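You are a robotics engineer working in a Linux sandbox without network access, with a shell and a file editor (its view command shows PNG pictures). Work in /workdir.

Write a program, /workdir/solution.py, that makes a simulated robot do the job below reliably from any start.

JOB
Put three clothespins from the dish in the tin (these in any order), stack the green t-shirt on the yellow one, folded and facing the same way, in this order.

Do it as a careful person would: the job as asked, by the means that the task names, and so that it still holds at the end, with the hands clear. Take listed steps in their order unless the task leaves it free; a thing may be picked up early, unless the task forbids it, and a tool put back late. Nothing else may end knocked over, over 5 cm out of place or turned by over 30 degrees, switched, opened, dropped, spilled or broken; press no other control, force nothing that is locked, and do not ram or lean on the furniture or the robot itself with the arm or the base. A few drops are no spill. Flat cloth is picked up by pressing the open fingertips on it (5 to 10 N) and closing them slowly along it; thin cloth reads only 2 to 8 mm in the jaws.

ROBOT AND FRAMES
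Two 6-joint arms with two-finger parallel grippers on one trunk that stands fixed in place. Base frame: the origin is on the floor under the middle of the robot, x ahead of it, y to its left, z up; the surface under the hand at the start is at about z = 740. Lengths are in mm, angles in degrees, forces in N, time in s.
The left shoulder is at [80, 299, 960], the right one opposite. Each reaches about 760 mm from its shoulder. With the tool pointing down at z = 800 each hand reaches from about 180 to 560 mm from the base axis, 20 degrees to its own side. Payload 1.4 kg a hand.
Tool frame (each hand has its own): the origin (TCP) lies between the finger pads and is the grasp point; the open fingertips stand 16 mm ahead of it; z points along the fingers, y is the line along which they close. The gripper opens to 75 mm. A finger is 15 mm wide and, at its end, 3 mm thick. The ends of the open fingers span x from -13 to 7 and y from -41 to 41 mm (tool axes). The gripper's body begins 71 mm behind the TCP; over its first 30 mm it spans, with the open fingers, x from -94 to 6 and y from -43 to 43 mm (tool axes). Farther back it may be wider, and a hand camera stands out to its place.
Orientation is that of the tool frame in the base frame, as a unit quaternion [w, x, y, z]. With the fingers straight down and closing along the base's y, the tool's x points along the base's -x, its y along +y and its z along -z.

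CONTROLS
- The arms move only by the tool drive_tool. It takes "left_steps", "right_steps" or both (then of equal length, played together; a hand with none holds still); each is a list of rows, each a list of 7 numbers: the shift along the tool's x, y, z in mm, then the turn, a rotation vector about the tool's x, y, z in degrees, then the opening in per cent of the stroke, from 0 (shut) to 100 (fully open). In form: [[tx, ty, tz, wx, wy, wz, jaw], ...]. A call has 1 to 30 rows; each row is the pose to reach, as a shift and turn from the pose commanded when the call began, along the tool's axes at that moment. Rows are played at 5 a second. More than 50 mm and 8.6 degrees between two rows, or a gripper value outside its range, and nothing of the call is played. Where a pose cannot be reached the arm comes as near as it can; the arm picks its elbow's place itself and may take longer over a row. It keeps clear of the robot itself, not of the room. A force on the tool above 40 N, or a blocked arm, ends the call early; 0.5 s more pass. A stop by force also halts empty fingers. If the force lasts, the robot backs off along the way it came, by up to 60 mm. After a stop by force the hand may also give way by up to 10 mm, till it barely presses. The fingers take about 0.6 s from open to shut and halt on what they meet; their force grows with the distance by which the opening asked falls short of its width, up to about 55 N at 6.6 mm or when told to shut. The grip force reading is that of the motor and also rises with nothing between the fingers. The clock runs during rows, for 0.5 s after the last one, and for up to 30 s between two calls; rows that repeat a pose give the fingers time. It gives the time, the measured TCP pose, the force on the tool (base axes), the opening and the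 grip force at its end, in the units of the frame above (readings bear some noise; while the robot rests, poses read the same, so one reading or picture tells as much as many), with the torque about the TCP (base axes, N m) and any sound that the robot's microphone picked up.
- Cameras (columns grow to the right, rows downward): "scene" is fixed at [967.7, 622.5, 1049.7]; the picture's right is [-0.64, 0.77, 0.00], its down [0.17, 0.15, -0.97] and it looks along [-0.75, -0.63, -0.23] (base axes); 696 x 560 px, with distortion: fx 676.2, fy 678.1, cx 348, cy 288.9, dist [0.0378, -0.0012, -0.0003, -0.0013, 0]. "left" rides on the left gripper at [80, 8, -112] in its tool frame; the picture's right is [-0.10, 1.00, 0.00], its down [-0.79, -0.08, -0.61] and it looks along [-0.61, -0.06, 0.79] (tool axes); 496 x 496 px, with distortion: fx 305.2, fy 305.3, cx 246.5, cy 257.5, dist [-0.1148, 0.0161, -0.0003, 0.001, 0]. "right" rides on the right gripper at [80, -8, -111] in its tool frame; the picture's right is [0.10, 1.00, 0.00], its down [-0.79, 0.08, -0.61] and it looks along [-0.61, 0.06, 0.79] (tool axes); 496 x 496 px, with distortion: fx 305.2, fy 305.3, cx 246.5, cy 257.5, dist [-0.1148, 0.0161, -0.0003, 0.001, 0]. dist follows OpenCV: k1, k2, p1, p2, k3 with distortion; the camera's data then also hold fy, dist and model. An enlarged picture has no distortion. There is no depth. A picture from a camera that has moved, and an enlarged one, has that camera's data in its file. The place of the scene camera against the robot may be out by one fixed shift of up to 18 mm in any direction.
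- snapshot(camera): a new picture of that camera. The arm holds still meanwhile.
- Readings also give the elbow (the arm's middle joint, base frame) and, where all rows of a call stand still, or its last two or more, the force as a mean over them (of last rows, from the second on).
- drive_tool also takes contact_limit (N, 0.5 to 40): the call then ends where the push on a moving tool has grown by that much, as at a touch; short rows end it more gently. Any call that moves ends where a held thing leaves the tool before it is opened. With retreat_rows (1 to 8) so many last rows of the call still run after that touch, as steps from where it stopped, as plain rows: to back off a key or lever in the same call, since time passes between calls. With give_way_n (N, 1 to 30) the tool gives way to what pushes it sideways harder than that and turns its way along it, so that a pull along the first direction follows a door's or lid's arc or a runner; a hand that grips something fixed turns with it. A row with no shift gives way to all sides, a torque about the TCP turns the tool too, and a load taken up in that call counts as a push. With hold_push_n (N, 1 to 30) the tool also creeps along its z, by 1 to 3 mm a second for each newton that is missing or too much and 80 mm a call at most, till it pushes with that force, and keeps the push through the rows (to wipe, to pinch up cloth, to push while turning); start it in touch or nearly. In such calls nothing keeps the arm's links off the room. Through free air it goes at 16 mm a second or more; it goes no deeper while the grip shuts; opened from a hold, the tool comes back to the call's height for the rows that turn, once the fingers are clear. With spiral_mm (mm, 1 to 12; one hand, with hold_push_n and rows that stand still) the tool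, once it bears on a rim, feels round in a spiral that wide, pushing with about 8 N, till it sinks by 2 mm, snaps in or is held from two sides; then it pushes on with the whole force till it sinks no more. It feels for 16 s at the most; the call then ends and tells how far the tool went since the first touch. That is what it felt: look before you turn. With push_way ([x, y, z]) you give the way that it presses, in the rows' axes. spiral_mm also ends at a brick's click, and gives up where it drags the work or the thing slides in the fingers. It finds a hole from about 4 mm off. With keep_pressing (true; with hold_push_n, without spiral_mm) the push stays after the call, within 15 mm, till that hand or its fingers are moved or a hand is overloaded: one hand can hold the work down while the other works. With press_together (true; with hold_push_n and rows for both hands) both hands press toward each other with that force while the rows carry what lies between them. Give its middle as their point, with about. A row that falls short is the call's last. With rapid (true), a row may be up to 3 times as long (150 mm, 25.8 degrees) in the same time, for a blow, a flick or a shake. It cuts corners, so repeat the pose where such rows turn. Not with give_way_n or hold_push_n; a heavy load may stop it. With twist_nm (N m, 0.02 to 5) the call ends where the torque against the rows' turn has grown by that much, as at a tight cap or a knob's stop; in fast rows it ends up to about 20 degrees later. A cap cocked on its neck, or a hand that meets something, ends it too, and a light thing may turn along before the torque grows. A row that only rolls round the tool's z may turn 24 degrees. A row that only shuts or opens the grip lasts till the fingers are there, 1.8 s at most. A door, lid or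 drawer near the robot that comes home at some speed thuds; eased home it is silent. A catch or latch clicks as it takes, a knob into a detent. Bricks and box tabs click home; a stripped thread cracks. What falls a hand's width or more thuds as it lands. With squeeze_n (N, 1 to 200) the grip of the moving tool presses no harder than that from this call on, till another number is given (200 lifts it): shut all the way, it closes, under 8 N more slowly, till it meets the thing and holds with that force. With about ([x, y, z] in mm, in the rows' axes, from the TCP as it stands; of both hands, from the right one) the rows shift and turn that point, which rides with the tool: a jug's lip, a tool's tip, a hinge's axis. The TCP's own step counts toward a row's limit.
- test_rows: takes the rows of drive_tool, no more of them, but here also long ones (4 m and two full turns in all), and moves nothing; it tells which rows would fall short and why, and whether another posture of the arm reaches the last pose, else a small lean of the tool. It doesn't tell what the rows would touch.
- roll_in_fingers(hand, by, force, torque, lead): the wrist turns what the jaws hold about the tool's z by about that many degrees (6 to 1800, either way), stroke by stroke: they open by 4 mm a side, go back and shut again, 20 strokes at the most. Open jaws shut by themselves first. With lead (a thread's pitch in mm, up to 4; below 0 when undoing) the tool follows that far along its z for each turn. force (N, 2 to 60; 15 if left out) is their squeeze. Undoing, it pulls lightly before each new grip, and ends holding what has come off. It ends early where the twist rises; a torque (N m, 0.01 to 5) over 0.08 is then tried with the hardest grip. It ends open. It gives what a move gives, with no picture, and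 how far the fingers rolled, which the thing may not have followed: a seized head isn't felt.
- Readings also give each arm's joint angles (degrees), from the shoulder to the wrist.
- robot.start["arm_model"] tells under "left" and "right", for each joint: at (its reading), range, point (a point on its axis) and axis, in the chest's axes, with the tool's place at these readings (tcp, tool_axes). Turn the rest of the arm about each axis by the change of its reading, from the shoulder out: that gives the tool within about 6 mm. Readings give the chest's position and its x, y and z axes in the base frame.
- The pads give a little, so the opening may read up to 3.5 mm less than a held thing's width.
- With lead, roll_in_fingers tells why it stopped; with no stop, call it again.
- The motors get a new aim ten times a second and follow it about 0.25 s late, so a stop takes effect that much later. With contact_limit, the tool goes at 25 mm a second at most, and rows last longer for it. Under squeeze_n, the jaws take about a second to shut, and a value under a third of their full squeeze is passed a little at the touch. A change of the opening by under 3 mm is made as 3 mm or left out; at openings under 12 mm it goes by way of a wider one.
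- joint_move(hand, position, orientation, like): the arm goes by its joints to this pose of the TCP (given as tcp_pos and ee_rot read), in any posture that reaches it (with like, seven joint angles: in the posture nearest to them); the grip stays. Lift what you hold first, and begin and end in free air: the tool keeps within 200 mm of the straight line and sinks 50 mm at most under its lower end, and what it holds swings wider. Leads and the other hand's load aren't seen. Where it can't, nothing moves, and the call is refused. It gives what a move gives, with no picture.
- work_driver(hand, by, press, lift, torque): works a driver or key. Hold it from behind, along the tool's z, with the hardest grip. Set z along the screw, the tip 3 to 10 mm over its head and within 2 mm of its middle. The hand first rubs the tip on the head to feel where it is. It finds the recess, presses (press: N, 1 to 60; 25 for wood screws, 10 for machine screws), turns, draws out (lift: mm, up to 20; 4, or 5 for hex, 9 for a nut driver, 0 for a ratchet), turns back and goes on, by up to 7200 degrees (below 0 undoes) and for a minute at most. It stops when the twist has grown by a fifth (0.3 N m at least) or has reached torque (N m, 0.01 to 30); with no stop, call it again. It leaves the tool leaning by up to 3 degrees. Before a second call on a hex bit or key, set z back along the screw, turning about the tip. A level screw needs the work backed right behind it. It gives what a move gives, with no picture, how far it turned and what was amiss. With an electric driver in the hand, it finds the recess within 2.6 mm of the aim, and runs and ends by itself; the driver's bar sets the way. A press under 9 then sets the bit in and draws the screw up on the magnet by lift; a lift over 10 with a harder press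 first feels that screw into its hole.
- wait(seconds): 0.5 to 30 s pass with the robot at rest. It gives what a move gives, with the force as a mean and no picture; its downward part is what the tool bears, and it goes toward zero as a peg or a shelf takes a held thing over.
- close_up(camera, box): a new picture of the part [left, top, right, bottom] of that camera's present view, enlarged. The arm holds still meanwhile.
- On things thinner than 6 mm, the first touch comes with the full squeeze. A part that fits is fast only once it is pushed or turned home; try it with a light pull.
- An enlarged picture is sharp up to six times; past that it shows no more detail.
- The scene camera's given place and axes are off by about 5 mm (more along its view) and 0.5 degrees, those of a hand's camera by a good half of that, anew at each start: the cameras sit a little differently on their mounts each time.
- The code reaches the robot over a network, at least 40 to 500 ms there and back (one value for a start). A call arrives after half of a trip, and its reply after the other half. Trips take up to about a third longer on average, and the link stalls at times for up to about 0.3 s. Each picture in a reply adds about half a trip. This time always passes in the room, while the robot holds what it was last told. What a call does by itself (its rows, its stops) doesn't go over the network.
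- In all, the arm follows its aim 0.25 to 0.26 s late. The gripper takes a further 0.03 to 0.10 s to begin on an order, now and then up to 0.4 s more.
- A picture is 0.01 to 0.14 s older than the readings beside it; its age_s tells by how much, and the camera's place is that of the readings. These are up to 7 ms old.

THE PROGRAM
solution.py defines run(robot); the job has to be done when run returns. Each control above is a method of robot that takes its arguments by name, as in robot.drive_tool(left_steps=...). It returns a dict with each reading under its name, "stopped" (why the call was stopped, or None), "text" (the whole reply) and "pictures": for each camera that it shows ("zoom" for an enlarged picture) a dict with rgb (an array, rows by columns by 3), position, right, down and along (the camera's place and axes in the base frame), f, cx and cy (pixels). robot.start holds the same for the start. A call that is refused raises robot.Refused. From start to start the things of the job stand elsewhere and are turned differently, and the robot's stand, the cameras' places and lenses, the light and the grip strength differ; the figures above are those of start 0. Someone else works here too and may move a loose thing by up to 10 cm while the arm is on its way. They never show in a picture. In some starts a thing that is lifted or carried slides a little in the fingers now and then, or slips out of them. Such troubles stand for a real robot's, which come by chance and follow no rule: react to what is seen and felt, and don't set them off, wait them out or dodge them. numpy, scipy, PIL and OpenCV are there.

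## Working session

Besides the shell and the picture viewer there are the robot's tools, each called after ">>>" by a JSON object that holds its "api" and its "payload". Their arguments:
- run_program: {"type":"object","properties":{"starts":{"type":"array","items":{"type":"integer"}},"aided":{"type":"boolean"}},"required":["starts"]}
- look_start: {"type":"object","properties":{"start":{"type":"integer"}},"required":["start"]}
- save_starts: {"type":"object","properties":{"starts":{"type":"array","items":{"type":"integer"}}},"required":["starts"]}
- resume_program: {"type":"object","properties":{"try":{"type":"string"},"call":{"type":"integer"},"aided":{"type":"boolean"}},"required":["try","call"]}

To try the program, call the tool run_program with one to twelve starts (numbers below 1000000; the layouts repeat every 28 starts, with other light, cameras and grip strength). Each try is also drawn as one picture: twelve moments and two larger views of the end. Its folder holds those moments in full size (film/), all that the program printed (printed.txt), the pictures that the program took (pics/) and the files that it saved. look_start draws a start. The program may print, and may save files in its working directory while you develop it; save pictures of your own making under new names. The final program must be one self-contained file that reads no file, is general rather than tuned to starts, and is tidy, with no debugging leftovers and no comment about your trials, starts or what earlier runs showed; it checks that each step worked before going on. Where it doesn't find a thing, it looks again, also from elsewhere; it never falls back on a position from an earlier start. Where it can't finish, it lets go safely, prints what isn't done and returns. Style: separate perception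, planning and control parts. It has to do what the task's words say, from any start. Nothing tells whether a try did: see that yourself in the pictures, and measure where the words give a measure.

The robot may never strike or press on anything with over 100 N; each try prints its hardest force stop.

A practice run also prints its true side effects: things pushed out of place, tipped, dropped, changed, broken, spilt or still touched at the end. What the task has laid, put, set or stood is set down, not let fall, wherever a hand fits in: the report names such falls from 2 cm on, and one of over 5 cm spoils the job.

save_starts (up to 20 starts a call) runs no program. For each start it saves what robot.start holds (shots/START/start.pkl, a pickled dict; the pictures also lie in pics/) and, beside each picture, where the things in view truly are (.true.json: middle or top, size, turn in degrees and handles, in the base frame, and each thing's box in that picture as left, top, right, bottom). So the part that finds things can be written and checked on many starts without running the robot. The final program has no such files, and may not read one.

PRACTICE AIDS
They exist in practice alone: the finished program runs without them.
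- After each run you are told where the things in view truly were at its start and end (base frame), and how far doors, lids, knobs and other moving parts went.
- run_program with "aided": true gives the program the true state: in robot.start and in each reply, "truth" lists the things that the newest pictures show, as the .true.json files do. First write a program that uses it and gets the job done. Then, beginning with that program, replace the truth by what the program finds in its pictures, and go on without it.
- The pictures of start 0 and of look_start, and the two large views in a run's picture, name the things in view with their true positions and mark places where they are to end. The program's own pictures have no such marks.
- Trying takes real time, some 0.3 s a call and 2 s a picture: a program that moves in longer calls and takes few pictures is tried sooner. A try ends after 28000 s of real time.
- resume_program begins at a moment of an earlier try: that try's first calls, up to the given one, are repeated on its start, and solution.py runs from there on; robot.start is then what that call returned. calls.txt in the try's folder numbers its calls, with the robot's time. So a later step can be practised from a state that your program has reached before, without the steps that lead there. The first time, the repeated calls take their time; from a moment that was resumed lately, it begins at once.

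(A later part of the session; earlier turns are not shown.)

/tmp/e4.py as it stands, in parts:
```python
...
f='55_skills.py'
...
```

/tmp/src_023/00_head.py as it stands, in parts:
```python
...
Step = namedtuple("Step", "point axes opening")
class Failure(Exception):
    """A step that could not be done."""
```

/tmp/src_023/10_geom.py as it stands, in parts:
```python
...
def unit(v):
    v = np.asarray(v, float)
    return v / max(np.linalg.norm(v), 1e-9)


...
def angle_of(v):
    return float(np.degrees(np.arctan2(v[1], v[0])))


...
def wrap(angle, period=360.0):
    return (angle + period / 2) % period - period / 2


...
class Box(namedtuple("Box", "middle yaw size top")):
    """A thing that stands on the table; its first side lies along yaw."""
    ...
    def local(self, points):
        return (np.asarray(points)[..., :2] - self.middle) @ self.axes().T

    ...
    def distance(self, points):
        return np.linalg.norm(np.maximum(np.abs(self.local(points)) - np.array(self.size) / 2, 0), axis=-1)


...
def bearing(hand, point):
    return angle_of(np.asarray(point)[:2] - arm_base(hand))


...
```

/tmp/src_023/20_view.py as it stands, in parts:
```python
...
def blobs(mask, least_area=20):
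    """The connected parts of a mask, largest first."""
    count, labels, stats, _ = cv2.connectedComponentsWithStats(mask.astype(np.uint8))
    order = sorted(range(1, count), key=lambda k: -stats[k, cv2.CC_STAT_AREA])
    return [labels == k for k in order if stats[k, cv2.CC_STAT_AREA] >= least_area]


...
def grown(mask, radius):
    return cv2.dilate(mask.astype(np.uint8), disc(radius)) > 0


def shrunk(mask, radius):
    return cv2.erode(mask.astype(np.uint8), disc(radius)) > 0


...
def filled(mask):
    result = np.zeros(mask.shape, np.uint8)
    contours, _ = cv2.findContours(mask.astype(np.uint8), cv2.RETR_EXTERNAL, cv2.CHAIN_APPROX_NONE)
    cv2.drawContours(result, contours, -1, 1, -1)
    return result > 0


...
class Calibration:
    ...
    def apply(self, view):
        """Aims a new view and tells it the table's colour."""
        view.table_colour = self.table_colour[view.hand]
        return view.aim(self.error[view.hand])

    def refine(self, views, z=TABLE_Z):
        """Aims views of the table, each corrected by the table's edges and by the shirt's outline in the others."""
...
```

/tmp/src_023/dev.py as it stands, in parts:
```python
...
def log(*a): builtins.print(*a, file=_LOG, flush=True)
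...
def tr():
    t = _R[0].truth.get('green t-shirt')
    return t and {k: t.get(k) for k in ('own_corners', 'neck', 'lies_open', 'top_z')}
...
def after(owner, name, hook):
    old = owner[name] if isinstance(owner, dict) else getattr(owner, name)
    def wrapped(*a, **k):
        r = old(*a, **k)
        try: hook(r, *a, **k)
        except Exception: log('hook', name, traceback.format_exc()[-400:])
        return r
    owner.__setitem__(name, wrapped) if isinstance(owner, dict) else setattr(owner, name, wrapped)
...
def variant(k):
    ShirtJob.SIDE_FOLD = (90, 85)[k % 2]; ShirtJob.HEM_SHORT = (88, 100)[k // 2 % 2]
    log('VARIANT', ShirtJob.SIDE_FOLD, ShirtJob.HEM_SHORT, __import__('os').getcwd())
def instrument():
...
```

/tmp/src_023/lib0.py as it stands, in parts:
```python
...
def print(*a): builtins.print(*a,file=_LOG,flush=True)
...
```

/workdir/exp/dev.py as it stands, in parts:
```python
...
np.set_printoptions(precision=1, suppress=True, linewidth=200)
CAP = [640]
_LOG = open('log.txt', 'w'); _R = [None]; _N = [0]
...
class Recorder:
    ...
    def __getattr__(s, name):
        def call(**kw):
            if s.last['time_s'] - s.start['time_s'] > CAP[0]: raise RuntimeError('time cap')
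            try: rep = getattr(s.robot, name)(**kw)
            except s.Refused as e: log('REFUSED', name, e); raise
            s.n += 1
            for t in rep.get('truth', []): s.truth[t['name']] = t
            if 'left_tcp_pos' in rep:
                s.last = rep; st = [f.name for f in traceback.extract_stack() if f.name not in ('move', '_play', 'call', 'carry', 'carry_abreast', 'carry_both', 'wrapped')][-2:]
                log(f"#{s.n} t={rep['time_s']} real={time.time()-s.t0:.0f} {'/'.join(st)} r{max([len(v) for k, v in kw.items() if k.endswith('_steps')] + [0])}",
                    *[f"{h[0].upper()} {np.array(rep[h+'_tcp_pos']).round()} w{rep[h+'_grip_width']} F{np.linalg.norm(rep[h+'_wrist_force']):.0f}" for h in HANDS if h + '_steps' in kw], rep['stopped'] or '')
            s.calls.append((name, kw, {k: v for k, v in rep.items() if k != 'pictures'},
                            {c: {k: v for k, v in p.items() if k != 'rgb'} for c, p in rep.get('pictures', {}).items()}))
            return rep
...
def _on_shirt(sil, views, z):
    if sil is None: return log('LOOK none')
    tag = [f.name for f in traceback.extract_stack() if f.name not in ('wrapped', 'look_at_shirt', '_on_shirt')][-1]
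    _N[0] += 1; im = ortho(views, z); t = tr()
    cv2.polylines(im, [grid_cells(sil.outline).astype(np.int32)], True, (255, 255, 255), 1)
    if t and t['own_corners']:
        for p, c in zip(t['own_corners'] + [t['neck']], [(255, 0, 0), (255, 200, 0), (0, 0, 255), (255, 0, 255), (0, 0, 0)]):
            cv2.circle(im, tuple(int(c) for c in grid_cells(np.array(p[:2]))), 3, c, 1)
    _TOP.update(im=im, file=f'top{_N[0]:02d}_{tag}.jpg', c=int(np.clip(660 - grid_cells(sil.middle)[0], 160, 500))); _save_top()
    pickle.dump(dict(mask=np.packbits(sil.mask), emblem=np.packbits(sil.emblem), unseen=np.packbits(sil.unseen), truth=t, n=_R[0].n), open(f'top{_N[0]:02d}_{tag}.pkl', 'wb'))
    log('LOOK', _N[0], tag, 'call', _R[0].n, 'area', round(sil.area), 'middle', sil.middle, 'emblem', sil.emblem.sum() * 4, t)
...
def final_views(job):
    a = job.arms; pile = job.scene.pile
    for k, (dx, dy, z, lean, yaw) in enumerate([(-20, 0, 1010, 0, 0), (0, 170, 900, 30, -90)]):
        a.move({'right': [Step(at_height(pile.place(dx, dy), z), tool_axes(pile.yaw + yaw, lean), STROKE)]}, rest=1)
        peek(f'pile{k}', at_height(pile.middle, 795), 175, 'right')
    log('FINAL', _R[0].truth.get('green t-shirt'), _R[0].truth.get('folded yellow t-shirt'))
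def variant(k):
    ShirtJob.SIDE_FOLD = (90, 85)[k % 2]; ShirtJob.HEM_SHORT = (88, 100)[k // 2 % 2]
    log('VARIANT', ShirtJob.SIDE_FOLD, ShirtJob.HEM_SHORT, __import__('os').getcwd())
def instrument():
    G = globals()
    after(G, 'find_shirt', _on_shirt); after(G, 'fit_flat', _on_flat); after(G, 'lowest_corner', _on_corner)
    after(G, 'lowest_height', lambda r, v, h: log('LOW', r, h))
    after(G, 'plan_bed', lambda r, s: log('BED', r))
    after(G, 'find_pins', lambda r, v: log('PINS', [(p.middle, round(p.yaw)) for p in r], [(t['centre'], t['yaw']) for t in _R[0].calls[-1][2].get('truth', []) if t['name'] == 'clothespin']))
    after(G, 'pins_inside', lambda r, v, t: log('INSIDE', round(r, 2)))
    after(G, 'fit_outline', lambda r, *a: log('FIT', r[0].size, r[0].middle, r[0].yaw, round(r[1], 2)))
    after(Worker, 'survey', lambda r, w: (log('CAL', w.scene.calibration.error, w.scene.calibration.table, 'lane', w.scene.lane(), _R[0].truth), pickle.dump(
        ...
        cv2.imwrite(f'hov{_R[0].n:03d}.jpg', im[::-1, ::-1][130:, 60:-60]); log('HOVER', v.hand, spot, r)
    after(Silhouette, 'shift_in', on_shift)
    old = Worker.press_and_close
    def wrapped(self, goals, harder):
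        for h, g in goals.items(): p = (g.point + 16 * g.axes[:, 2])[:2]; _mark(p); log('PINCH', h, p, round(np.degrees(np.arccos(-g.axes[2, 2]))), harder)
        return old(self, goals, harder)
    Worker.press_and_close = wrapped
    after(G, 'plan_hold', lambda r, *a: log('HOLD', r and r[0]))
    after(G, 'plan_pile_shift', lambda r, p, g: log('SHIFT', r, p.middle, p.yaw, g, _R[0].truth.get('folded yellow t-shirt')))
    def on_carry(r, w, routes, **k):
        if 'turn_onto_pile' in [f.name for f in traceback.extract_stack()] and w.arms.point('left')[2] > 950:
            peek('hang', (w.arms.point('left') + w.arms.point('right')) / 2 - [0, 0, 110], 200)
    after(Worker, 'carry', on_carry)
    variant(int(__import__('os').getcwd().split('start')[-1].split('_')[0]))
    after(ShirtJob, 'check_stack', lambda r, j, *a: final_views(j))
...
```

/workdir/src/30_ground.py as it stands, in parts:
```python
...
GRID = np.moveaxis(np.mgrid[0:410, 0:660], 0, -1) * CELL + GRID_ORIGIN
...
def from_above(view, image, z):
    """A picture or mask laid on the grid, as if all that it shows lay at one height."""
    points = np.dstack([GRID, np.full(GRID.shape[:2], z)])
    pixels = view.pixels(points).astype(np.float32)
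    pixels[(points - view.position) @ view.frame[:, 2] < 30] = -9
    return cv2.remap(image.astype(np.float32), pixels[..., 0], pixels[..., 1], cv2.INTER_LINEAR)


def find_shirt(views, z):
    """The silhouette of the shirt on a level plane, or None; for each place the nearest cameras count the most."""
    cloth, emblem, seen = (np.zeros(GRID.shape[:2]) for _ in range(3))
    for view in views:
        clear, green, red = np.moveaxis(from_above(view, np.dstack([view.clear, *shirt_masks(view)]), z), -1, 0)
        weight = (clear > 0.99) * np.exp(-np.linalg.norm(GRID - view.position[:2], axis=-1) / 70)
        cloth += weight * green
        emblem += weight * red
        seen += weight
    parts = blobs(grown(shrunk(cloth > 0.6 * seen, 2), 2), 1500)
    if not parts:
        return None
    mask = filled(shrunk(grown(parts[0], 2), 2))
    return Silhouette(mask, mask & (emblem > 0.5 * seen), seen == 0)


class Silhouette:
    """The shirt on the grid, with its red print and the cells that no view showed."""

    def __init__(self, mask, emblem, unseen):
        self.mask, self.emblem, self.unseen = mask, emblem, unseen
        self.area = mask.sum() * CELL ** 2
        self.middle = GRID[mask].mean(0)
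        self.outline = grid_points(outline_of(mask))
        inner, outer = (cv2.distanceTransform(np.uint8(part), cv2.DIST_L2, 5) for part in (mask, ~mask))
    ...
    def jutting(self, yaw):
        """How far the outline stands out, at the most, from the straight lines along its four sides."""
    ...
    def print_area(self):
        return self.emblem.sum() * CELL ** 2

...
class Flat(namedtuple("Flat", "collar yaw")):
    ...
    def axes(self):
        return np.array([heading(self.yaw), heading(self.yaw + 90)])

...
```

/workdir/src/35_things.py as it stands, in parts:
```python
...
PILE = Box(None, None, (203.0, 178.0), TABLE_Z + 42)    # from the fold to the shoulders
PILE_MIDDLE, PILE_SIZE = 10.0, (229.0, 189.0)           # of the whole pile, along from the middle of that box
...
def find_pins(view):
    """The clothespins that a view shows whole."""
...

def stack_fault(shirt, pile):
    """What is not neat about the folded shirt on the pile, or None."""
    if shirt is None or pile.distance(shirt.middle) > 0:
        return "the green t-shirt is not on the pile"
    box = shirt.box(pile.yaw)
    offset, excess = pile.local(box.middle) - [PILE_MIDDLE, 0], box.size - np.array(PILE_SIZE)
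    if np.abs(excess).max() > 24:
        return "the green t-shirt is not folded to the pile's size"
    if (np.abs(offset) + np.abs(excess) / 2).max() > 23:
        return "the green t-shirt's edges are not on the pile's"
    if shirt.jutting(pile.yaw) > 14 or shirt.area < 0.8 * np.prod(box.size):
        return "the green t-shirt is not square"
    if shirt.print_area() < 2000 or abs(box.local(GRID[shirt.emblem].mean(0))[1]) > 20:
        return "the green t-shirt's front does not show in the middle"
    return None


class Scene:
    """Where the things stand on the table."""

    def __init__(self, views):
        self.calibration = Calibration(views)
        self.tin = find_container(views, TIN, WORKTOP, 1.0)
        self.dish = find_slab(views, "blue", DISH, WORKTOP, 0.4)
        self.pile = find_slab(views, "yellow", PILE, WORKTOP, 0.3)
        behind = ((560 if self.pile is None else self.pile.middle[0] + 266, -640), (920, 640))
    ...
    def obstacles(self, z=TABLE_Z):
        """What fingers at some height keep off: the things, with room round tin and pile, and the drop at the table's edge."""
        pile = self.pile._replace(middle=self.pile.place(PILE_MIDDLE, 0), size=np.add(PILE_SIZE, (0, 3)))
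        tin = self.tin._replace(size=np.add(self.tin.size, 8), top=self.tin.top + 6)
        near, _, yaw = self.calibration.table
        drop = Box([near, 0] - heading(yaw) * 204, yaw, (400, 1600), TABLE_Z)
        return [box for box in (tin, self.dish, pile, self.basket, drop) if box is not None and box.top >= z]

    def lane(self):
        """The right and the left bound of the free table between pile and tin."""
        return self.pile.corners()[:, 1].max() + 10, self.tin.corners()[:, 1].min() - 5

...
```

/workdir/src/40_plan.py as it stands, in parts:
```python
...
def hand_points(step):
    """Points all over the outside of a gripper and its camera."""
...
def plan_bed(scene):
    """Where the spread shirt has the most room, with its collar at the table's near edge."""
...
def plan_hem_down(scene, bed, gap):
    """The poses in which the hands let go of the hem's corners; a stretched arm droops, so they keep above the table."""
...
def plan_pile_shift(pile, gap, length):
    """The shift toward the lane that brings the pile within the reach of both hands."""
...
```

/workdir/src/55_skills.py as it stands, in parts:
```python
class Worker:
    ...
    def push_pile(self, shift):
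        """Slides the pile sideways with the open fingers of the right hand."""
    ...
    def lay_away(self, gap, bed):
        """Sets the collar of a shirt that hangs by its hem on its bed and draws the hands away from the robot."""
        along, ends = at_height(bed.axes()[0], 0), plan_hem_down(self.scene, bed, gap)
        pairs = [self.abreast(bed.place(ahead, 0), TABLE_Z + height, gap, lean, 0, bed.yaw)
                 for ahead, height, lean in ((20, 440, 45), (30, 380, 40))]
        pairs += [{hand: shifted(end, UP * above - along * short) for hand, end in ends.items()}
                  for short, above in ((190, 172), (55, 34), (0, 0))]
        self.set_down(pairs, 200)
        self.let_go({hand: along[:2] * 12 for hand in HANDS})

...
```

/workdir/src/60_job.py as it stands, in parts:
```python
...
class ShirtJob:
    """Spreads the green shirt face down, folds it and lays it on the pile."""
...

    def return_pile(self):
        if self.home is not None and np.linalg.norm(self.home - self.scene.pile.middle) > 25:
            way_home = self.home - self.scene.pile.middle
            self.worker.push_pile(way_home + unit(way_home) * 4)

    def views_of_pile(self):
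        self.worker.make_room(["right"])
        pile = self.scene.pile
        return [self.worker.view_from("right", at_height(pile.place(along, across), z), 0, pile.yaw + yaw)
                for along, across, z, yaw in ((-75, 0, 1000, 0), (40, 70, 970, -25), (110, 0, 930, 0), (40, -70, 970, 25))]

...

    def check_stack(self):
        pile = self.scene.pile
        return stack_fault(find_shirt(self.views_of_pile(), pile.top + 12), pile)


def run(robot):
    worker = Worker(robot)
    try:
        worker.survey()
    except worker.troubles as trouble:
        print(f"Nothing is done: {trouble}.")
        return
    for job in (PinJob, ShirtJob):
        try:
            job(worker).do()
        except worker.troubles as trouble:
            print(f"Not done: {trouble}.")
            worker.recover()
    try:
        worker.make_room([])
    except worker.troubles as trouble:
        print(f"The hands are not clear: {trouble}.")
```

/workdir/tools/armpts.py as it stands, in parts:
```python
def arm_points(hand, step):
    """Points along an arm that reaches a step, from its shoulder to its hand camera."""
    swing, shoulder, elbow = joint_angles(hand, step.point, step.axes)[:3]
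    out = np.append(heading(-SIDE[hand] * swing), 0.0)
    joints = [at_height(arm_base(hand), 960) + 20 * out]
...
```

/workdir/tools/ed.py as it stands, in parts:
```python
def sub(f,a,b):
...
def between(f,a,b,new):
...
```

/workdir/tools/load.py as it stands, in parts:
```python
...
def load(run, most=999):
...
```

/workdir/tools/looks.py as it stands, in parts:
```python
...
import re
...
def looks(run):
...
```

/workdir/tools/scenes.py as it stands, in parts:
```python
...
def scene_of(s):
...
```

```bash
cd /workdir && (timeout 560 python3 tools/dry.py 3 4 5 6 9 10 12 14 > /tmp/d1.txt 2>&1 & timeout 560 python3 tools/dry.py 15 19 20 23 25 26 27 > /tmp/d2.txt 2>&1; wait); cat /tmp/d1.txt /tmp/d2.txt | grep -v -E "^  (near|arms) " | cut -c1-200
```

```text
  pinch spread [None, 'corner', 'sleeves'] {'left': (array([323.7, 180.4]), 145), 'right': (array([616.2, -41.2]), 33)}
  pinch spread [None, 'corner', 'sleeves', 'diagonal', 'corner', 'corner', 'sleeves'] {'left': (array([323.7, 180.4]), 145), 'right': (array([616.2, -41.2]), 33)}
start 3 pins 88 all 565 [None, 'corner', 'sleeves', 'diagonal', 'corner', 'corner', 'sleeves', 'hem']
  pinch spread [None, 'corner', 'sleeves'] {'left': (array([320.9, 167.9]), 113), 'right': (array([610.2, -93.2]), 27)}
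  pinch spread [None, 'corner', 'sleeves', 'diagonal', 'corner', 'corner', 'sleeves'] {'left': (array([320.9, 167.9]), 113), 'right': (array([610.2, -93.2]), 27)}
start 4 pins 88 all 565 [None, 'corner', 'sleeves', 'diagonal', 'corner', 'corner', 'sleeves', 'hem']
start 5 pins 86 all 566 [None, 'corner', 'sleeves', 'diagonal', 'corner', 'corner', 'sleeves', 'hem']
start 6 pins 87 all 527 [None, 'corner', 'sleeves', 'diagonal', 'corner', 'corner', 'sleeves', 'hem']
start 9 pins 83 all 543 [None, 'corner', 'sleeves', 'corner', 'corner', 'corner', 'sleeves', 'hem']
  pinch spread [None, 'corner', 'sleeves', 'diagonal', 'corner', 'diagonal'] {'left': (array([293. , 198.5]), 0), 'right': (array([ 619.1, -119.2]), 184)}
start 10 pins 87 all 513 [None, 'corner', 'sleeves', 'diagonal', 'corner', 'diagonal', 'sleeves', 'hem']
start 12 pins 86 all 530 [None, 'corner', 'sleeves', 'diagonal', 'corner', 'corner', 'sleeves', 'hem']
  hit lay_away/let_go {324}
  pinch fold_in [] {'right': (array([ 654.3, -142.3]), 140)}
start 14 pins 90 all 565 [None, 'corner', 'sleeves', 'diagonal', 'corner', 'corner', 'sleeves', 'hem']
start 15 pins 87 all 574 [None, 'corner', 'sleeves', 'corner', 'corner', 'diagonal', 'sleeves', 'hem']
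start 19 pins 87 all 559 [None, 'corner', 'sleeves', 'diagonal', 'corner', 'corner', 'sleeves', 'hem']
start 20 pins 88 all 550 [None, 'corner', 'sleeves', 'diagonal', 'corner', 'diagonal', 'sleeves', 'hem']
  pinch hang_up [None, 'corner'] {'right': (array([560.2, 183.8]), 179)}
  pinch spread [None, 'corner', 'sleeves'] {'left': (array([320.9, 353.9]), 145), 'right': (array([584.2,  70.8]), 39)}
  pinch spread [None, 'corner', 'sleeves', 'diagonal', 'corner', 'corner', 'sleeves'] {'left': (array([320.9, 353.9]), 145), 'right': (array([584.2,  70.8]), 39)}
start 23 pins 87 all 535 [None, 'corner', 'sleeves', 'diagonal', 'corner', 'corner', 'sleeves', 'hem']
  pinch spread [None, 'corner', 'sleeves', 'diagonal', 'corner', 'diagonal'] {'left': (array([293. , 126.5]), 25), 'right': (array([ 619.1, -193.2]), 174)}
start 25 pins 85 all 528 [None, 'corner', 'sleeves', 'diagonal', 'corner', 'diagonal', 'sleeves', 'hem']
  edge pinch/pinch left [301.8  56.8 852.3] [ 58.1  39.   88.2  74.3 131.3  90.4]
start 26 pins 88 all 574 [None, 'corner', 'sleeves', 'corner', 'corner', 'diagonal', 'sleeves', 'hem']
  pinch hang_up [None, 'corner', 'sleeves', 'diagonal', 'corner'] {'left': (array([ 348.3, -244.2]), 146)}
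  pinch spread [None, 'corner', 'sleeves', 'diagonal', 'corner', 'diagonal'] {'left': (array([293. ,  98.5]), 30), 'right': (array([ 614.5, -212.7]), 209)}
  pinch fold_in [] {'right': (array([ 381. , -214.6]), 149)}
start 27 pins 87 all 544 [None, 'corner', 'sleeves', 'diagonal', 'corner', 'diagonal', 'sleeves', 'hem']
```

```bash
cd /workdir && cat > /tmp/t6.py <<'E'
__name__='x'; exec(open('/workdir/tools/scenes.py').read())
for s in sorted(S):
    sc=scene_of(s); bed=plan_bed(sc); e=plan_hem_down(sc,bed,294)
    print(s,bed.collar,bed.yaw,'lane',np.array(sc.lane()),'shift',[round(np.linalg.norm(plan_pile_shift(sc.pile,g,L))) for g,L in((150,226),(130,245),(170,210))],
      *[(h[0],round((st.point+16*st.axes[:,2])[:2]@bed.axes()[0]-bed.collar@bed.axes()[0]),round(wrap(angle_of(st.axes[:,2])-bearing(h,st.point))),round(np.degrees(np.arccos(-st.axes[2,2])))) for h,st in e.items()])
E
timeout 500 python3 /tmp/t6.py
```

```text
0 [236.8 -70.6] 8 lane [-280.6  158.9] shift [20, 40, 0] ('l', 410, 0, 35) ('r', 410, 0, 35)
1 [241.  -72.5] 8 lane [-246.5  154.9] shift [0, 0, 0] ('l', 410, 0, 35) ('r', 410, 0, 35)
2 [236.3 -21. ] 2 lane [-263.   205.7] shift [15, 35, 0] ('l', 410, 0, 35) ('r', 410, 0, 35)
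3 [237.9 -25. ] 6 lane [-295.   200.4] shift [45, 65, 25] ('l', 410, 0, 35) ('r', 410, 0, 35)
4 [236.2 -36.7] 0 lane [-342.7  182.3] shift [80, 100, 60] ('l', 410, 0, 35) ('r', 410, 0, 35)
5 [237.8 -62.9] 8 lane [-292.9  152.3] shift [80, 100, 60] ('l', 410, 0, 35) ('r', 410, -10, 35)
6 [242.6  58.3] 4 lane [-199.7  283.3] shift [0, 0, 0] ('l', 410, 0, 35) ('r', 410, -15, 40)
9 [234.5  83. ] 0 lane [-199.   316.6] shift [0, 0, 0] ('l', 410, 0, 35) ('r', 410, 0, 35)
10 [235.4  89.1] -2 lane [-196.9  334.4] shift [0, 0, 0] ('l', 410, 0, 35) ('r', 410, 0, 35)
12 [195.  69.] 8 lane [-173.   294.4] shift [0, 0, 0] ('l', 410, 0, 35) ('r', 410, -51, 50)
14 [238.9 -73.8] 8 lane [-291.8  146. ] shift [30, 50, 10] ('l', 410, 0, 35) ('r', 378, -56, 40)
15 [ 238.4 -136.9] 8 lane [-390.9   84.9] shift [125, 145, 105] ('l', 410, 0, 35) ('r', 410, 0, 35)
19 [232.6 -60.1] 8 lane [-250.1  163.7] shift [20, 40, 0] ('l', 410, 0, 35) ('r', 410, -10, 35)
20 [ 233.8 -112.9] 8 lane [-338.9  117.7] shift [70, 90, 50] ('l', 410, 0, 35) ('r', 410, 0, 35)
23 [215. 155.] -4 lane [-187.   379.7] shift [0, 0, 0] ('l', 410, 0, 35) ('r', 410, -10, 35)
25 [239.7   1. ] 0 lane [-257.   230.3] shift [0, 20, 0] ('l', 410, 0, 35) ('r', 410, 0, 35)
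26 [ 240.1 -127.7] 8 lane [-361.7   99.7] shift [90, 110, 75] ('l', 410, 0, 35) ('r', 410, 0, 35)
27 [239.2 -67.8] 8 lane [-237.8  158.1] shift [55, 80, 40] ('l', 410, 0, 35) ('r', 410, -10, 35)
```

```bash
cd /workdir && cat > /tmp/t7.py <<'E'
import glob,pickle,numpy as np
for run in sorted(glob.glob('runs/0[012][0-9]_*')):
    try: calls=pickle.load(open(run+'/log.pkl','rb'))
    except Exception: continue
    last={}; out=[]; pins=[]
    for n,c in enumerate(calls):
        rep=c[2]
        for t in rep.get('truth',[]):
            if 'centre' not in t: continue
            p=np.array(t['centre'][:2]); k=t['name']
            if k=='clothespin':
                if all(np.linalg.norm(p-q)>12 for q in pins):
                    pins.append(p)
                    if len(pins)>3 and t['centre'][2]<756 and 'tin' in last and np.linalg.norm(p-last['tin'])>55: out.append((n,'pin',p.tolist()))
                continue
            if k in last and np.linalg.norm(p-last[k])>12 and (k!='green t-shirt' or n<66): out.append((n,k[:13],(p-last[k]).tolist()))
            last[k]=p
    if out and run>'runs/019': print(run,out[:7])
E
timeout 500 python3 /tmp/t7.py
```

```text
runs/019_start0 [(25, 'green t-shirt', [5.0, -13.0]), (36, 'green t-shirt', [-14.0, 23.0]), (37, 'green t-shirt', [-16.0, -6.0]), (38, 'green t-shirt', [-18.0, 61.0]), (39, 'green t-shirt', [-16.0, 14.0]), (49, 'green t-shirt', [24.0, -69.0]), (51, 'green t-shirt', [-2.0, -14.0])]
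runs/019_start1 [(25, 'green t-shirt', [-39.0, -3.0])]
runs/019_start12 [(25, 'green t-shirt', [25.0, -66.0])]
runs/019_start15 [(25, 'green t-shirt', [-14.0, 68.0]), (36, 'green t-shirt', [-21.0, 51.0]), (37, 'green t-shirt', [-21.0, 14.0]), (38, 'green t-shirt', [-5.0, 55.0]), (39, 'green t-shirt', [0.0, -13.0]), (49, 'green t-shirt', [27.0, -52.0]), (50, 'green t-shirt', [-2.0, -39.0])]
runs/019_start19 [(25, 'green t-shirt', [-23.0, 0.0])]
runs/019_start2 [(25, 'green t-shirt', [-12.0, -32.0])]
runs/019_start23 [(25, 'green t-shirt', [29.0, -81.0])]
runs/019_start26 [(25, 'green t-shirt', [-2.0, 77.0])]
runs/019_start27 [(25, 'green t-shirt', [-28.0, -7.0])]
runs/019_start4 [(25, 'green t-shirt', [19.0, 22.0])]
runs/019_start6 [(25, 'green t-shirt', [-20.0, -35.0])]
runs/019_start9 [(25, 'green t-shirt', [-11.0, -33.0])]
runs/020_start12 [(174, 'washing baske', [7.0, -11.0])]
runs/020_start15 [(172, 'washing baske', [11.0, -6.0])]
runs/020_start2 [(37, 'pin', [625.0, 229.0])]
runs/020_start6 [(48, 'pin', [591.0, 333.0])]
runs/022_start12 [(331, 'washing baske', [8.0, -14.0])]
runs/022_start15 [(52, 'pin', [461.0, 116.0]), (231, 'folded blue t', [-13.0, 116.0]), (231, 'folded yellow', [-14.0, 121.0]), (255, 'folded blue t', [14.0, -116.0]), (255, 'folded yellow', [15.0, -125.0])]
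runs/022_start2 [(41, 'pin', [623.0, 231.0])]
runs/022_start4 [(175, 'folded yellow', [-5.0, 74.0]), (175, 'folded blue t', [-1.0, 74.0]), (200, 'folded blue t', [3.0, -80.0]), (200, 'folded yellow', [3.0, -80.0])]
runs/022_start5 [(143, 'washing baske', [11.0, -5.0])]
runs/023_start0 [(174, 'washing baske', [14.0, -3.0])]
runs/023_start1 [(328, 'tin', [11.0, 5.0])]
runs/023_start12 [(203, 'washing baske', [18.0, 1.0]), (204, 'washing baske', [3.0, -12.0])]
runs/023_start15 [(50, 'pin', [633.0, 129.0]), (201, 'folded blue t', [-12.0, 118.0]), (201, 'folded yellow', [-12.0, 124.0]), (239, 'folded yellow', [17.0, -117.0]), (239, 'folded blue t', [17.0, -115.0])]
runs/023_start2 [(50, 'pin', [405.0, 200.0]), (62, 'pin', [624.0, 233.0])]
runs/023_start3 [(344, 'folded yellow', [-4.0, 29.0]), (344, 'folded blue t', [-2.0, 29.0]), (383, 'folded blue t', [6.0, -22.0]), (383, 'folded yellow', [6.0, -23.0])]
runs/023_start4 [(314, 'folded yellow', [-7.0, 76.0]), (314, 'folded blue t', [-4.0, 75.0]), (353, 'folded blue t', [7.0, -83.0]), (353, 'folded yellow', [7.0, -82.0])]
runs/023_start5 [(228, 'washing baske', [8.0, -9.0]), (297, 'folded yellow', [5.0, 64.0]), (297, 'folded blue t', [6.0, 64.0]), (336, 'folded blue t', [-7.0, -74.0]), (336, 'folded yellow', [-6.0, -72.0])]
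```

```bash
cd /workdir && cat > /tmp/t8.py <<'E'
exec(open('tools/load.py').read()); exec(open('tools/looks.py').read())
def pose(r,h): w,x,y,z=r[h+'_ee_rot']; return np.array(r[h+'_tcp_pos'],float),Rotation.from_quat([x,y,z,w]).as_matrix()
for run,n0 in (('023_start0',174),('023_start5',228),('023_start12',203),('022_start5',143),('022_start12',331)):
    calls=pickle.load(open('runs/'+run+'/log.pkl','rb')); sc=scene_of('runs/'+run); L={int(l.split()[0][1:]):l for l in open('runs/'+run+'/log.txt') if l.startswith('#')}
    b0=[t for c in calls[:n0] for t in c[2].get('truth',[]) if 'basket' in t['name'] and 'centre' in t][-1]
    B=Box(np.array(b0['centre'][:2]),b0['yaw'],b0['size'][:2],840); print(run,b0,'mine',sc.basket)
    for n in range(n0-3,n0+2):
        r=calls[n][2]
        if 'right_tcp_pos' not in r: continue
        P=hand_points(Step(*pose(r,'right'),r['right_grip_width'])); lo=P[P[:,2]<850]
        print('  ',L[n+1][:130].strip(),'| clear',(B.distance(lo).min().round(),sc.basket.distance(lo).min().round()) if len(lo) else None,[t['centre'] for t in r.get('truth',[]) if 'basket' in t['name'] and 'centre' in t])
E
timeout 500 python3 /tmp/t8.py
```

```text
023_start0 {'name': 'washing basket', 'centre': [761.0, -399.0, 790.0], 'size': [330.0, 260.0, 100.0], 'yaw': -101.0, 'tilt': 0, 'foot_top_z': [740.0, 840.0]} mine Box(middle=array([ 750., -400.]), yaw=np.float64(80.75), size=(324.0, 254.0), top=840.0)
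   #172 t=283.6 real=1218 spread/stretch r1 L [ 345.   71. 1190.] w2.8 F5 R [ 345. -187. 1189.] w3.8 F1 | clear None []
   #173 t=284.4 real=1224 spread/stretch r1 L [ 346.   82. 1191.] w2.8 F4 R [ 346. -199. 1190.] w3.8 F3 | clear None []
   #174 t=285.2 real=1232 spread/stretch r1 L [ 346.   90. 1192.] w2.8 F7 R [ 345. -207. 1190.] w3.8 F6 | clear None []
   #175 t=290.0 real=1278 spread/lay_away r20 L [615. 121. 764.] w2.8 F7 R [ 660. -158.  770.] w3.8 F11 | clear (np.float64(6.0), np.float64(3.0)) [[775.0, -402.0, 790.0]]
   #176 t=292.4 real=1294 lay_away/let_go r9 L [570. 142. 930.] w29.6 F6 R [ 609. -175.  929.] w29.8 F8 | clear None [[782.0, -409.0, 790.0]]
023_start5 {'name': 'washing basket', 'centre': [752.0, -378.0, 790.0], 'size': [330.0, 260.0, 100.0], 'yaw': -90.0, 'tilt': 0, 'foot_top_z': [740.0, 840.0]} mine Box(middle=array([ 746., -372.]), yaw=np.float64(89.5), size=(324.0, 254.0), top=840.0)
   #226 t=411.3 real=1783 spread/stretch r1 L [ 346.   81. 1191.] w3.0 F1 R [ 347. -175. 1191.] w2.8 F5 | clear None []
   #227 t=412.2 real=1787 spread/stretch r1 L [ 346.   93. 1190.] w3.0 F3 R [ 348. -185. 1191.] w2.8 F7 | clear None []
   #228 t=413.2 real=1790 spread/stretch r1 L [ 345.  103. 1192.] w3.0 F5 R [ 347. -193. 1192.] w2.8 F3 | clear None []
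   #229 t=418.0 real=1813 spread/lay_away r20 L [615. 132. 762.] w2.2 F8 R [ 656. -145.  766.] w2.8 F9 | clear (np.float64(0.0), np.float64(0.0)) [[760.0, -387.0, 790.0]]
   #230 t=420.7 real=1824 lay_away/let_go r9 L [569. 153. 928.] w30.2 F2 R [ 609. -167.  929.] w29.8 F5 | clear None [[761.0, -396.0, 790.0]]
023_start12 {'name': 'washing basket', 'centre': [685.0, -237.0, 790.0], 'size': [330.0, 260.0, 100.0], 'yaw': -103.0, 'tilt': 0, 'foot_top_z': [740.0, 840.0]} mine Box(middle=array([ 672., -234.]), yaw=np.float64(78.25), size=(324.0, 254.0), top=840.0)
   #201 t=320.6 real=1457 spread/lift r7 L [452. 214. 998.] w3.5 F4 R [454.  -2. 997.] w3.1 F9 | clear None [[685.0, -237.0, 790.0]]
   #202 t=322.4 real=1470 do/spread r6 L [ 306.  183. 1186.] w3.5 F3 R [ 302.  -16. 1188.] w3.1 F2 | clear None []
   #203 t=323.4 real=1478 spread/stretch r1 L [ 306.  192. 1187.] w3.5 F4 R [ 302.  -24. 1189.] w3.1 F5 | clear None []
   #204 t=328.1 real=1516 spread/lay_away r20 L [574. 235. 758.] w3.5 F1 R [618.  17. 774.] w3.1 F15 | clear (np.float64(0.0), np.float64(3.0)) [[703.0, -236.0, 790.0]]
   #205 t=330.6 real=1531 lay_away/let_go r9 L [533. 239. 927.] w29.6 F4 R [569.  -9. 928.] w30.0 F3 | clear None [[706.0, -248.0, 790.0]]
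022_start5 {'name': 'washing basket', 'centre': [752.0, -378.0, 790.0], 'size': [330.0, 260.0, 100.0], 'yaw': -90.0, 'tilt': 0, 'foot_top_z': [740.0, 840.0]} mine Box(middle=array([ 746., -372.]), yaw=np.float64(89.75), size=(324.0, 254.0), top=840.0)
   #143 t=254.6 real=781 spread/pinch r10 L [ 296. -199.  802.] w40.0 F7 R [ 565. -217.  803.] w40.0 F5 | clear (np.float64(27.0), np.float64(25.0)) [[752.0, -378.0, 790.0]]
   #144 t=255.9 real=784 pinch/press_and_close r3 L [ 299. -206.  761.] w40.0 F8 R [ 585. -219.  767.] w40.0 F16 | clear (np.float64(7.0), np.float64(5.0)) [[763.0, -383.0, 790.0]]
   #145 t=257.9 real=798 press_and_close/shut r6 L [ 296. -201.  767.] w3.0 F2 R [ 564. -219.  770.] w0.0 F1 | clear (np.float64(24.0), np.float64(21.0)) [[763.0, -384.0, 790.0]]
022_start12 {'name': 'washing basket', 'centre': [693.0, -243.0, 790.0], 'size': [330.0, 260.0, 100.0], 'yaw': -104.0, 'tilt': 0, 'foot_top_z': [740.0, 840.0]} mine Box(middle=array([ 674., -234.]), yaw=np.float64(78.25), size=(324.0, 254.0), top=840.0)
   #329 t=508.5 real=2176 spread/stretch r1 L [ 305.  221. 1188.] w3.9 F2 R [ 304.  -58. 1192.] w3.5 F6 | clear None []
   #330 t=509.3 real=2179 spread/stretch r1 L [ 305.  228. 1190.] w3.9 F6 R [ 304.  -65. 1193.] w3.5 F5 | clear None []
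   #331 t=513.9 real=2198 spread/lay_away r19 L [574. 257. 759.] w3.9 F6 R [609. -14. 765.] w3.5 F5 | clear (np.float64(0.0), np.float64(0.0)) [[693.0, -243.0, 790.0]]
   #332 t=516.3 real=2205 lay_away/let_go r9 L [527. 267. 926.] w29.6 F3 R [572. -43. 930.] w29.6 F10 | clear None [[701.0, -257.0, 790.0]]
   #333 t=518.5 real=2207 do/look_at_shirt r8 L [ 290.  196. 1057.] w74.9 F2 R [ 290.  -72. 1061.] w74.9 F3 | clear None []
```

```bash
cd /workdir && cat > /tmp/p2.py <<'E'
exec(open('tools/ed.py').read())
sub('35_things.py','''        near, _, yaw = self.calibration.table
''','''        basket = self.basket and self.basket._replace(size=np.add(self.basket.size, 12), top=self.basket.top + 6)
        near, _, yaw = self.calibration.table
''')
sub('35_things.py','(tin, self.dish, pile, self.basket, drop)','(tin, self.dish, pile, basket, drop)')
sub('35_things.py','with room round tin and pile,','with some room round them,')
sub('55_skills.py','along[:2] * 12 for hand','along[:2] * 7 for hand')
between('30_ground.py','def find_shirt(views, z):','class Silhouette:','''def vote(views, masks, z):
    """For each cell of the grid, the share of the views that have it in each of their masks, and whether any shows it.

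    The nearest cameras count the most.
    """
    votes, seen = 0, 0
    for view in views:
        layers = from_above(view, np.dstack([view.clear, *masks(view)]), z)
        weight = (layers[..., 0] > 0.99) * np.exp(-np.linalg.norm(GRID - view.position[:2], axis=-1) / 70)
        votes, seen = votes + weight * np.moveaxis(layers[..., 1:], -1, 0), seen + weight
    return votes / np.maximum(seen, 1e-30), seen > 0


def find_shirt(views, z):
    """The silhouette of the shirt on a level plane, or None."""
    (cloth, emblem), seen = vote(views, shirt_masks, z)
    parts = blobs(grown(shrunk(cloth > 0.6, 2), 2), 1500)
    if not parts:
        return None
    mask = filled(shrunk(grown(parts[0], 2), 2))
    return Silhouette(mask, mask & (emblem > 0.5), ~seen)


''')
between('35_things.py','def stack_fault(','class Scene:','''def shape_fault(shirt, yaw):
    """What is not neat about the folded shirt itself, or None."""
    box = min((shirt.box(yaw + more) for more in range(-10, 11)), key=lambda box: np.prod(box.size))
    if np.abs(box.size - np.array(PILE_SIZE)).max() > 24:
        return "the green t-shirt is not folded to the pile's size"
    if shirt.jutting(box.yaw) > 14 or shirt.area < 0.8 * np.prod(box.size):
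        return "the green t-shirt is not square"
    if shirt.print_area() < 2000 or abs(box.local(GRID[shirt.emblem].mean(0))[1]) > 20:
        return "the green t-shirt's front does not show in the middle"
    return None


def edge_error(shirt, pile, views):
    """How far the folded shirt's edges lie from the pile's at the most, as it was found and as it still shows."""
    box = shirt.box(pile.yaw)
    offset, excess = pile.local(box.middle) - [PILE_MIDDLE, 0], box.size - np.array(PILE_SIZE)
    (yellow,), _ = vote(views, lambda view: [view.mask("yellow")], pile.top - 4)
    bare = box.distance(GRID[shrunk(yellow > 0.6, 3) & (pile.distance(GRID) < 120)])
    return max((np.abs(offset) + np.abs(excess) / 2).max(), np.percentile(bare, 90) if len(bare) > 100 else 0)


''')
between('60_job.py','    def check_stack(self):','def run(robot):','''    def look_at_stack(self):
        views = self.views_of_pile()
        shirt = find_shirt(views, self.scene.pile.top + 12)
        if shirt is None or self.scene.pile.distance(shirt.middle) > 0:
            raise Failure("the green t-shirt is not on the pile")
        return shirt, views

    def check_stack(self):
        """Tells what is not neat about the stack, or gives None; a pile that was fetched is slid home and checked again."""
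        shirt, views = self.look_at_stack()
        if edge_error(shirt, self.scene.pile, views) > 23:
            return "the green t-shirt's edges are not on the pile's"
        offset = self.scene.pile.middle - shirt.middle
        for _ in range(3):
            if shape_fault(shirt, self.scene.pile.yaw) or not self.return_pile():
                break
            shirt, _ = self.look_at_stack()
            self.scene.pile = self.scene.pile._replace(middle=shirt.middle + offset)
        return shape_fault(shirt, self.scene.pile.yaw)


''')
between('60_job.py','    def return_pile(self):','    def views_of_pile(','''    def return_pile(self):
        """Slides the pile back to where it stood; tells whether it had to be slid."""
        way_home = np.zeros(2) if self.home is None else self.home - self.scene.pile.middle
        if abs(way_home @ self.scene.pile.axes()[1]) < 20:
            return False
        self.worker.push_pile(way_home + unit(way_home) * 2)
        return True

''')
sub('exp/dev.py','CAP = [640]','CAP = [900]')
between('exp/dev.py','def variant(k):','def instrument():','''def variant(k):
    log('VARIANT', ShirtJob.SIDE_FOLD, ShirtJob.HEM_SHORT, __import__('os').getcwd())
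def _on_shape(r, shirt, yaw):
    box = min((shirt.box(yaw + more) for more in range(-10, 11)), key=lambda box: np.prod(box.size))
    log('SHAPE', r, box.size, 'turn', round(box.yaw - yaw), 'jut', round(shirt.jutting(box.yaw), 1), 'fill', round(shirt.area / np.prod(box.size), 2), 'print', shirt.print_area(), box.local(GRID[shirt.emblem].mean(0)))
def _on_edge(r, shirt, pile, views):
    box = shirt.box(pile.yaw); log('EDGE', round(r, 1), pile.local(box.middle) - [PILE_MIDDLE, 0], box.size, 'pile', pile.middle, pile.yaw)
''')
sub('exp/dev.py',"    after(G, 'plan_pile_shift', lambda r, p, g: log('SHIFT', r, p.middle, p.yaw, g,","    after(G, 'shape_fault', _on_shape); after(G, 'edge_error', _on_edge); after(G, 'find_neck', lambda r, s, f: log('NECK', round(r), tr() and round((tr()['neck'][:2] - f.collar) @ f.axes()[1])))\n    after(G, 'plan_pile_shift', lambda r, p, g, L: log('SHIFT', r, p.middle, p.yaw, g, L,")
sub('exp/dev.py',"('wrapped', 'look_at_shirt', '_on_shirt')","('wrapped', 'look_at_shirt', 'look_at_stack', '_on_shirt')")
sub('exp/dev.py',"'carry_both', 'wrapped')][-2:]","'carry_both', 'set_down', 'wrapped')][-2:]")
sub('exp/dev.py',"    variant(int(","    after(Worker, 'survey', lambda r, w: log('SWAY', w.arms.swaying)); after(ShirtJob, 'check_stack', lambda r, j: log('CHECK', r, 'SWAY', j.arms.swaying))\n    variant(int(")
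sub('exp/dev.py',"[(-20, 0, 1010, 0, 0), (0, 170, 900, 30, -90)]","[(-60, 0, 1010, 0, 0), (0, 200, 900, 30, -90)]")
E
python3 /tmp/p2.py && tools/mk.sh exp/dev.py && cat > /tmp/t9.py <<'E'
exec(open('tools/load.py').read()); exec(open('tools/looks.py').read())
for s in (0,3,4,5,10,12,15,23):
    run=f'runs/023_start{s}'; V,_=load(run); sc=scene_of(run); f=glob.glob(run+'/top*check*.pkl')[0]; n=pickle.load(open(f,'rb'))['n']
    vs=[sc.calibration.refine([v])[0] for v in [v for v in V if v.n<=n][-3:]]
    m=re.findall(r'SHIFT \[[^\]]*\] \[([^\]]*)\] (\S+)',open(run+'/log.txt').read())[-1]; pile=PILE._replace(middle=np.array(m[0].split(),float),yaw=float(m[1]))
    t=time.time(); sh=find_shirt(vs,794); print(s,round(edge_error(sh,pile,vs),1),shape_fault(sh,pile.yaw),round(sh.jutting(pile.yaw),1),round(time.time()-t,1))
# pins: merged test
V,_=load('runs/023_start2'); sc=scene_of('runs/023_start2')
for v in V[12:34]:
    if v.hand=='left':
        sc.calibration.apply(v); t=time.time(); P=find_pins(v); print(v.n,[(p.middle.round().tolist(),round(p.yaw)) for p in P],[(t['centre'][:2],t['yaw']) for t in v.truth if t['name']=='clothespin'],round(time.time()-t,1))
E
timeout 500 python3 /tmp/t9.py; timeout 100 python3 /tmp/t6.py | cut -c1-150 | grep -v "('r', 410, 0, 35)"
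```

```text
0 24.5 the green t-shirt is not folded to the pile's size 17.1 0.8
3 20.5 the green t-shirt is not folded to the pile's size 11.8 0.3
4 9.6 None 12.7 0.4
5 20.9 the green t-shirt is not folded to the pile's size 13.0 0.4
10 23.0 None 9.8 0.3
12 35.8 None 8.7 0.4
15 17.0 None 8.3 0.4
23 23.7 None 11.4 0.4
20 [([573.0, 269.0], 69), ([633.0, 248.0], 69), ([693.0, 227.0], 67)] [([611.0, 236.0], -110.0), ([562.0, 254.0], -110.0), ([513.0, 271.0], -110.0)] 0.0
22 [([562.0, 245.0], 69)] [([611.0, 236.0], -110.0), ([562.0, 254.0], -110.0), ([513.0, 271.0], -110.0)] 0.0
24 [([572.0, 265.0], 70)] [([611.0, 236.0], -110.0), ([562.0, 254.0], -110.0), ([513.0, 271.0], -110.0)] 0.0
30 [] [([433.0, 303.0], 3.0), ([519.0, 270.0], -110.0), ([617.0, 234.0], -110.0)] 0.0
32 [] [([398.0, 335.0], -31.0), ([519.0, 270.0], -110.0), ([617.0, 234.0], -110.0)] 0.0
34 [] [([397.0, 222.0], 30.0), ([519.0, 270.0], -110.0), ([617.0, 234.0], -110.0)] 0.0
40 [([537.0, 271.0], 70), ([640.0, 234.0], 68)] [([423.0, 179.0], -19.0), ([519.0, 270.0], -110.0), ([617.0, 234.0], -110.0)] 0.0
42 [([629.0, 243.0], 69), ([525.0, 282.0], 70)] [([423.0, 179.0], -19.0), ([519.0, 270.0], -110.0), ([617.0, 234.0], -110.0)] 0.0
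48 [] [([423.0, 179.0], -19.0), ([318.0, 304.0], 90.0), ([621.0, 232.0], -110.0)] 0.0
53 [([664.0, 228.0], 68)] [([421.0, 171.0], -14.0), ([405.0, 200.0], -171.0), ([621.0, 232.0], -110.0)] 0.0
55 [] [([421.0, 171.0], -14.0), ([405.0, 200.0], -171.0), ([621.0, 232.0], -110.0)] 0.0
58 [([634.0, 234.0], 69)] [([421.0, 171.0], -14.0), ([405.0, 200.0], -171.0), ([621.0, 232.0], -110.0)] 0.0
60 [([622.0, 217.0], 69)] [([421.0, 171.0], -14.0), ([405.0, 200.0], -171.0), ([621.0, 232.0], -110.0)] 0.0
66 [] [([421.0, 171.0], -14.0), ([405.0, 200.0], -171.0), ([356.0, 299.0], -94.0)] 0.0
68 [] [([421.0, 171.0], -14.0), ([405.0, 200.0], -171.0), ([347.0, 362.0], -32.0)] 0.0
70 [([419.0, 170.0], -15), ([407.0, 199.0], 9)] [([421.0, 171.0], -14.0), ([405.0, 200.0], -171.0), ([348.0, 222.0], 28.0)] 0.0
76 [] [([421.0, 171.0], -14.0), ([405.0, 200.0], -171.0), ([376.0, 310.0], 5.0)] 0.0
78 [([348.0, 314.0], 3)] [([421.0, 171.0], -14.0), ([405.0, 200.0], -171.0), ([376.0, 310.0], 5.0)] 0.0
80 [([408.0, 196.0], 12), ([410.0, 166.0], 168)] [([421.0, 171.0], -14.0), ([405.0, 200.0], -171.0), ([376.0, 310.0], 5.0)] 0.5
82 [([418.0, 185.0], -12), ([374.0, 319.0], 5)] [([421.0, 171.0], -14.0), ([405.0, 200.0], -171.0), ([376.0, 310.0], 5.0)] 0.0
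84 [([420.0, 166.0], 162), ([414.0, 194.0], 6)] [([421.0, 171.0], -14.0), ([405.0, 200.0], -171.0), ([376.0, 310.0], 5.0)] 0.4
87 [] [([421.0, 171.0], -14.0), ([405.0, 200.0], -171.0), ([376.0, 310.0], 5.0)] 0.0
5 [237.8 -62.9] 8 lane [-292.9  152.3] shift [80, 100, 60] ('l', 410, 0, 35) ('r', 410, -15, 35)
6 [242.6  58.3] 4 lane [-199.7  283.3] shift [0, 0, 0] ('l', 410, 0, 35) ('r', 410, -25, 45)
9 [234.5  83. ] 0 lane [-199.   316.6] shift [0, 0, 0] ('l', 410, 0, 35) ('r', 410, -5, 35)
12 [195.  69.] 8 lane [-173.   294.4] shift [0, 0, 0] ('l', 410, 0, 35) ('r', 354, -63, 40)
14 [238.9 -73.8] 8 lane [-291.8  146. ] shift [30, 50, 10] ('l', 410, 0, 35) ('r', 362, -31, 35)
19 [232.6 -60.1] 8 lane [-250.1  163.7] shift [20, 40, 0] ('l', 410, 0, 35) ('r', 410, -20, 35)
23 [215. 155.] -4 lane [-187.   379.7] shift [0, 0, 0] ('l', 410, 0, 35) ('r', 410, -20, 35)
27 [239.2 -67.8] 8 lane [-237.8  158.1] shift [55, 80, 40] ('l', 410, 0, 35) ('r', 410, -15, 35)
```

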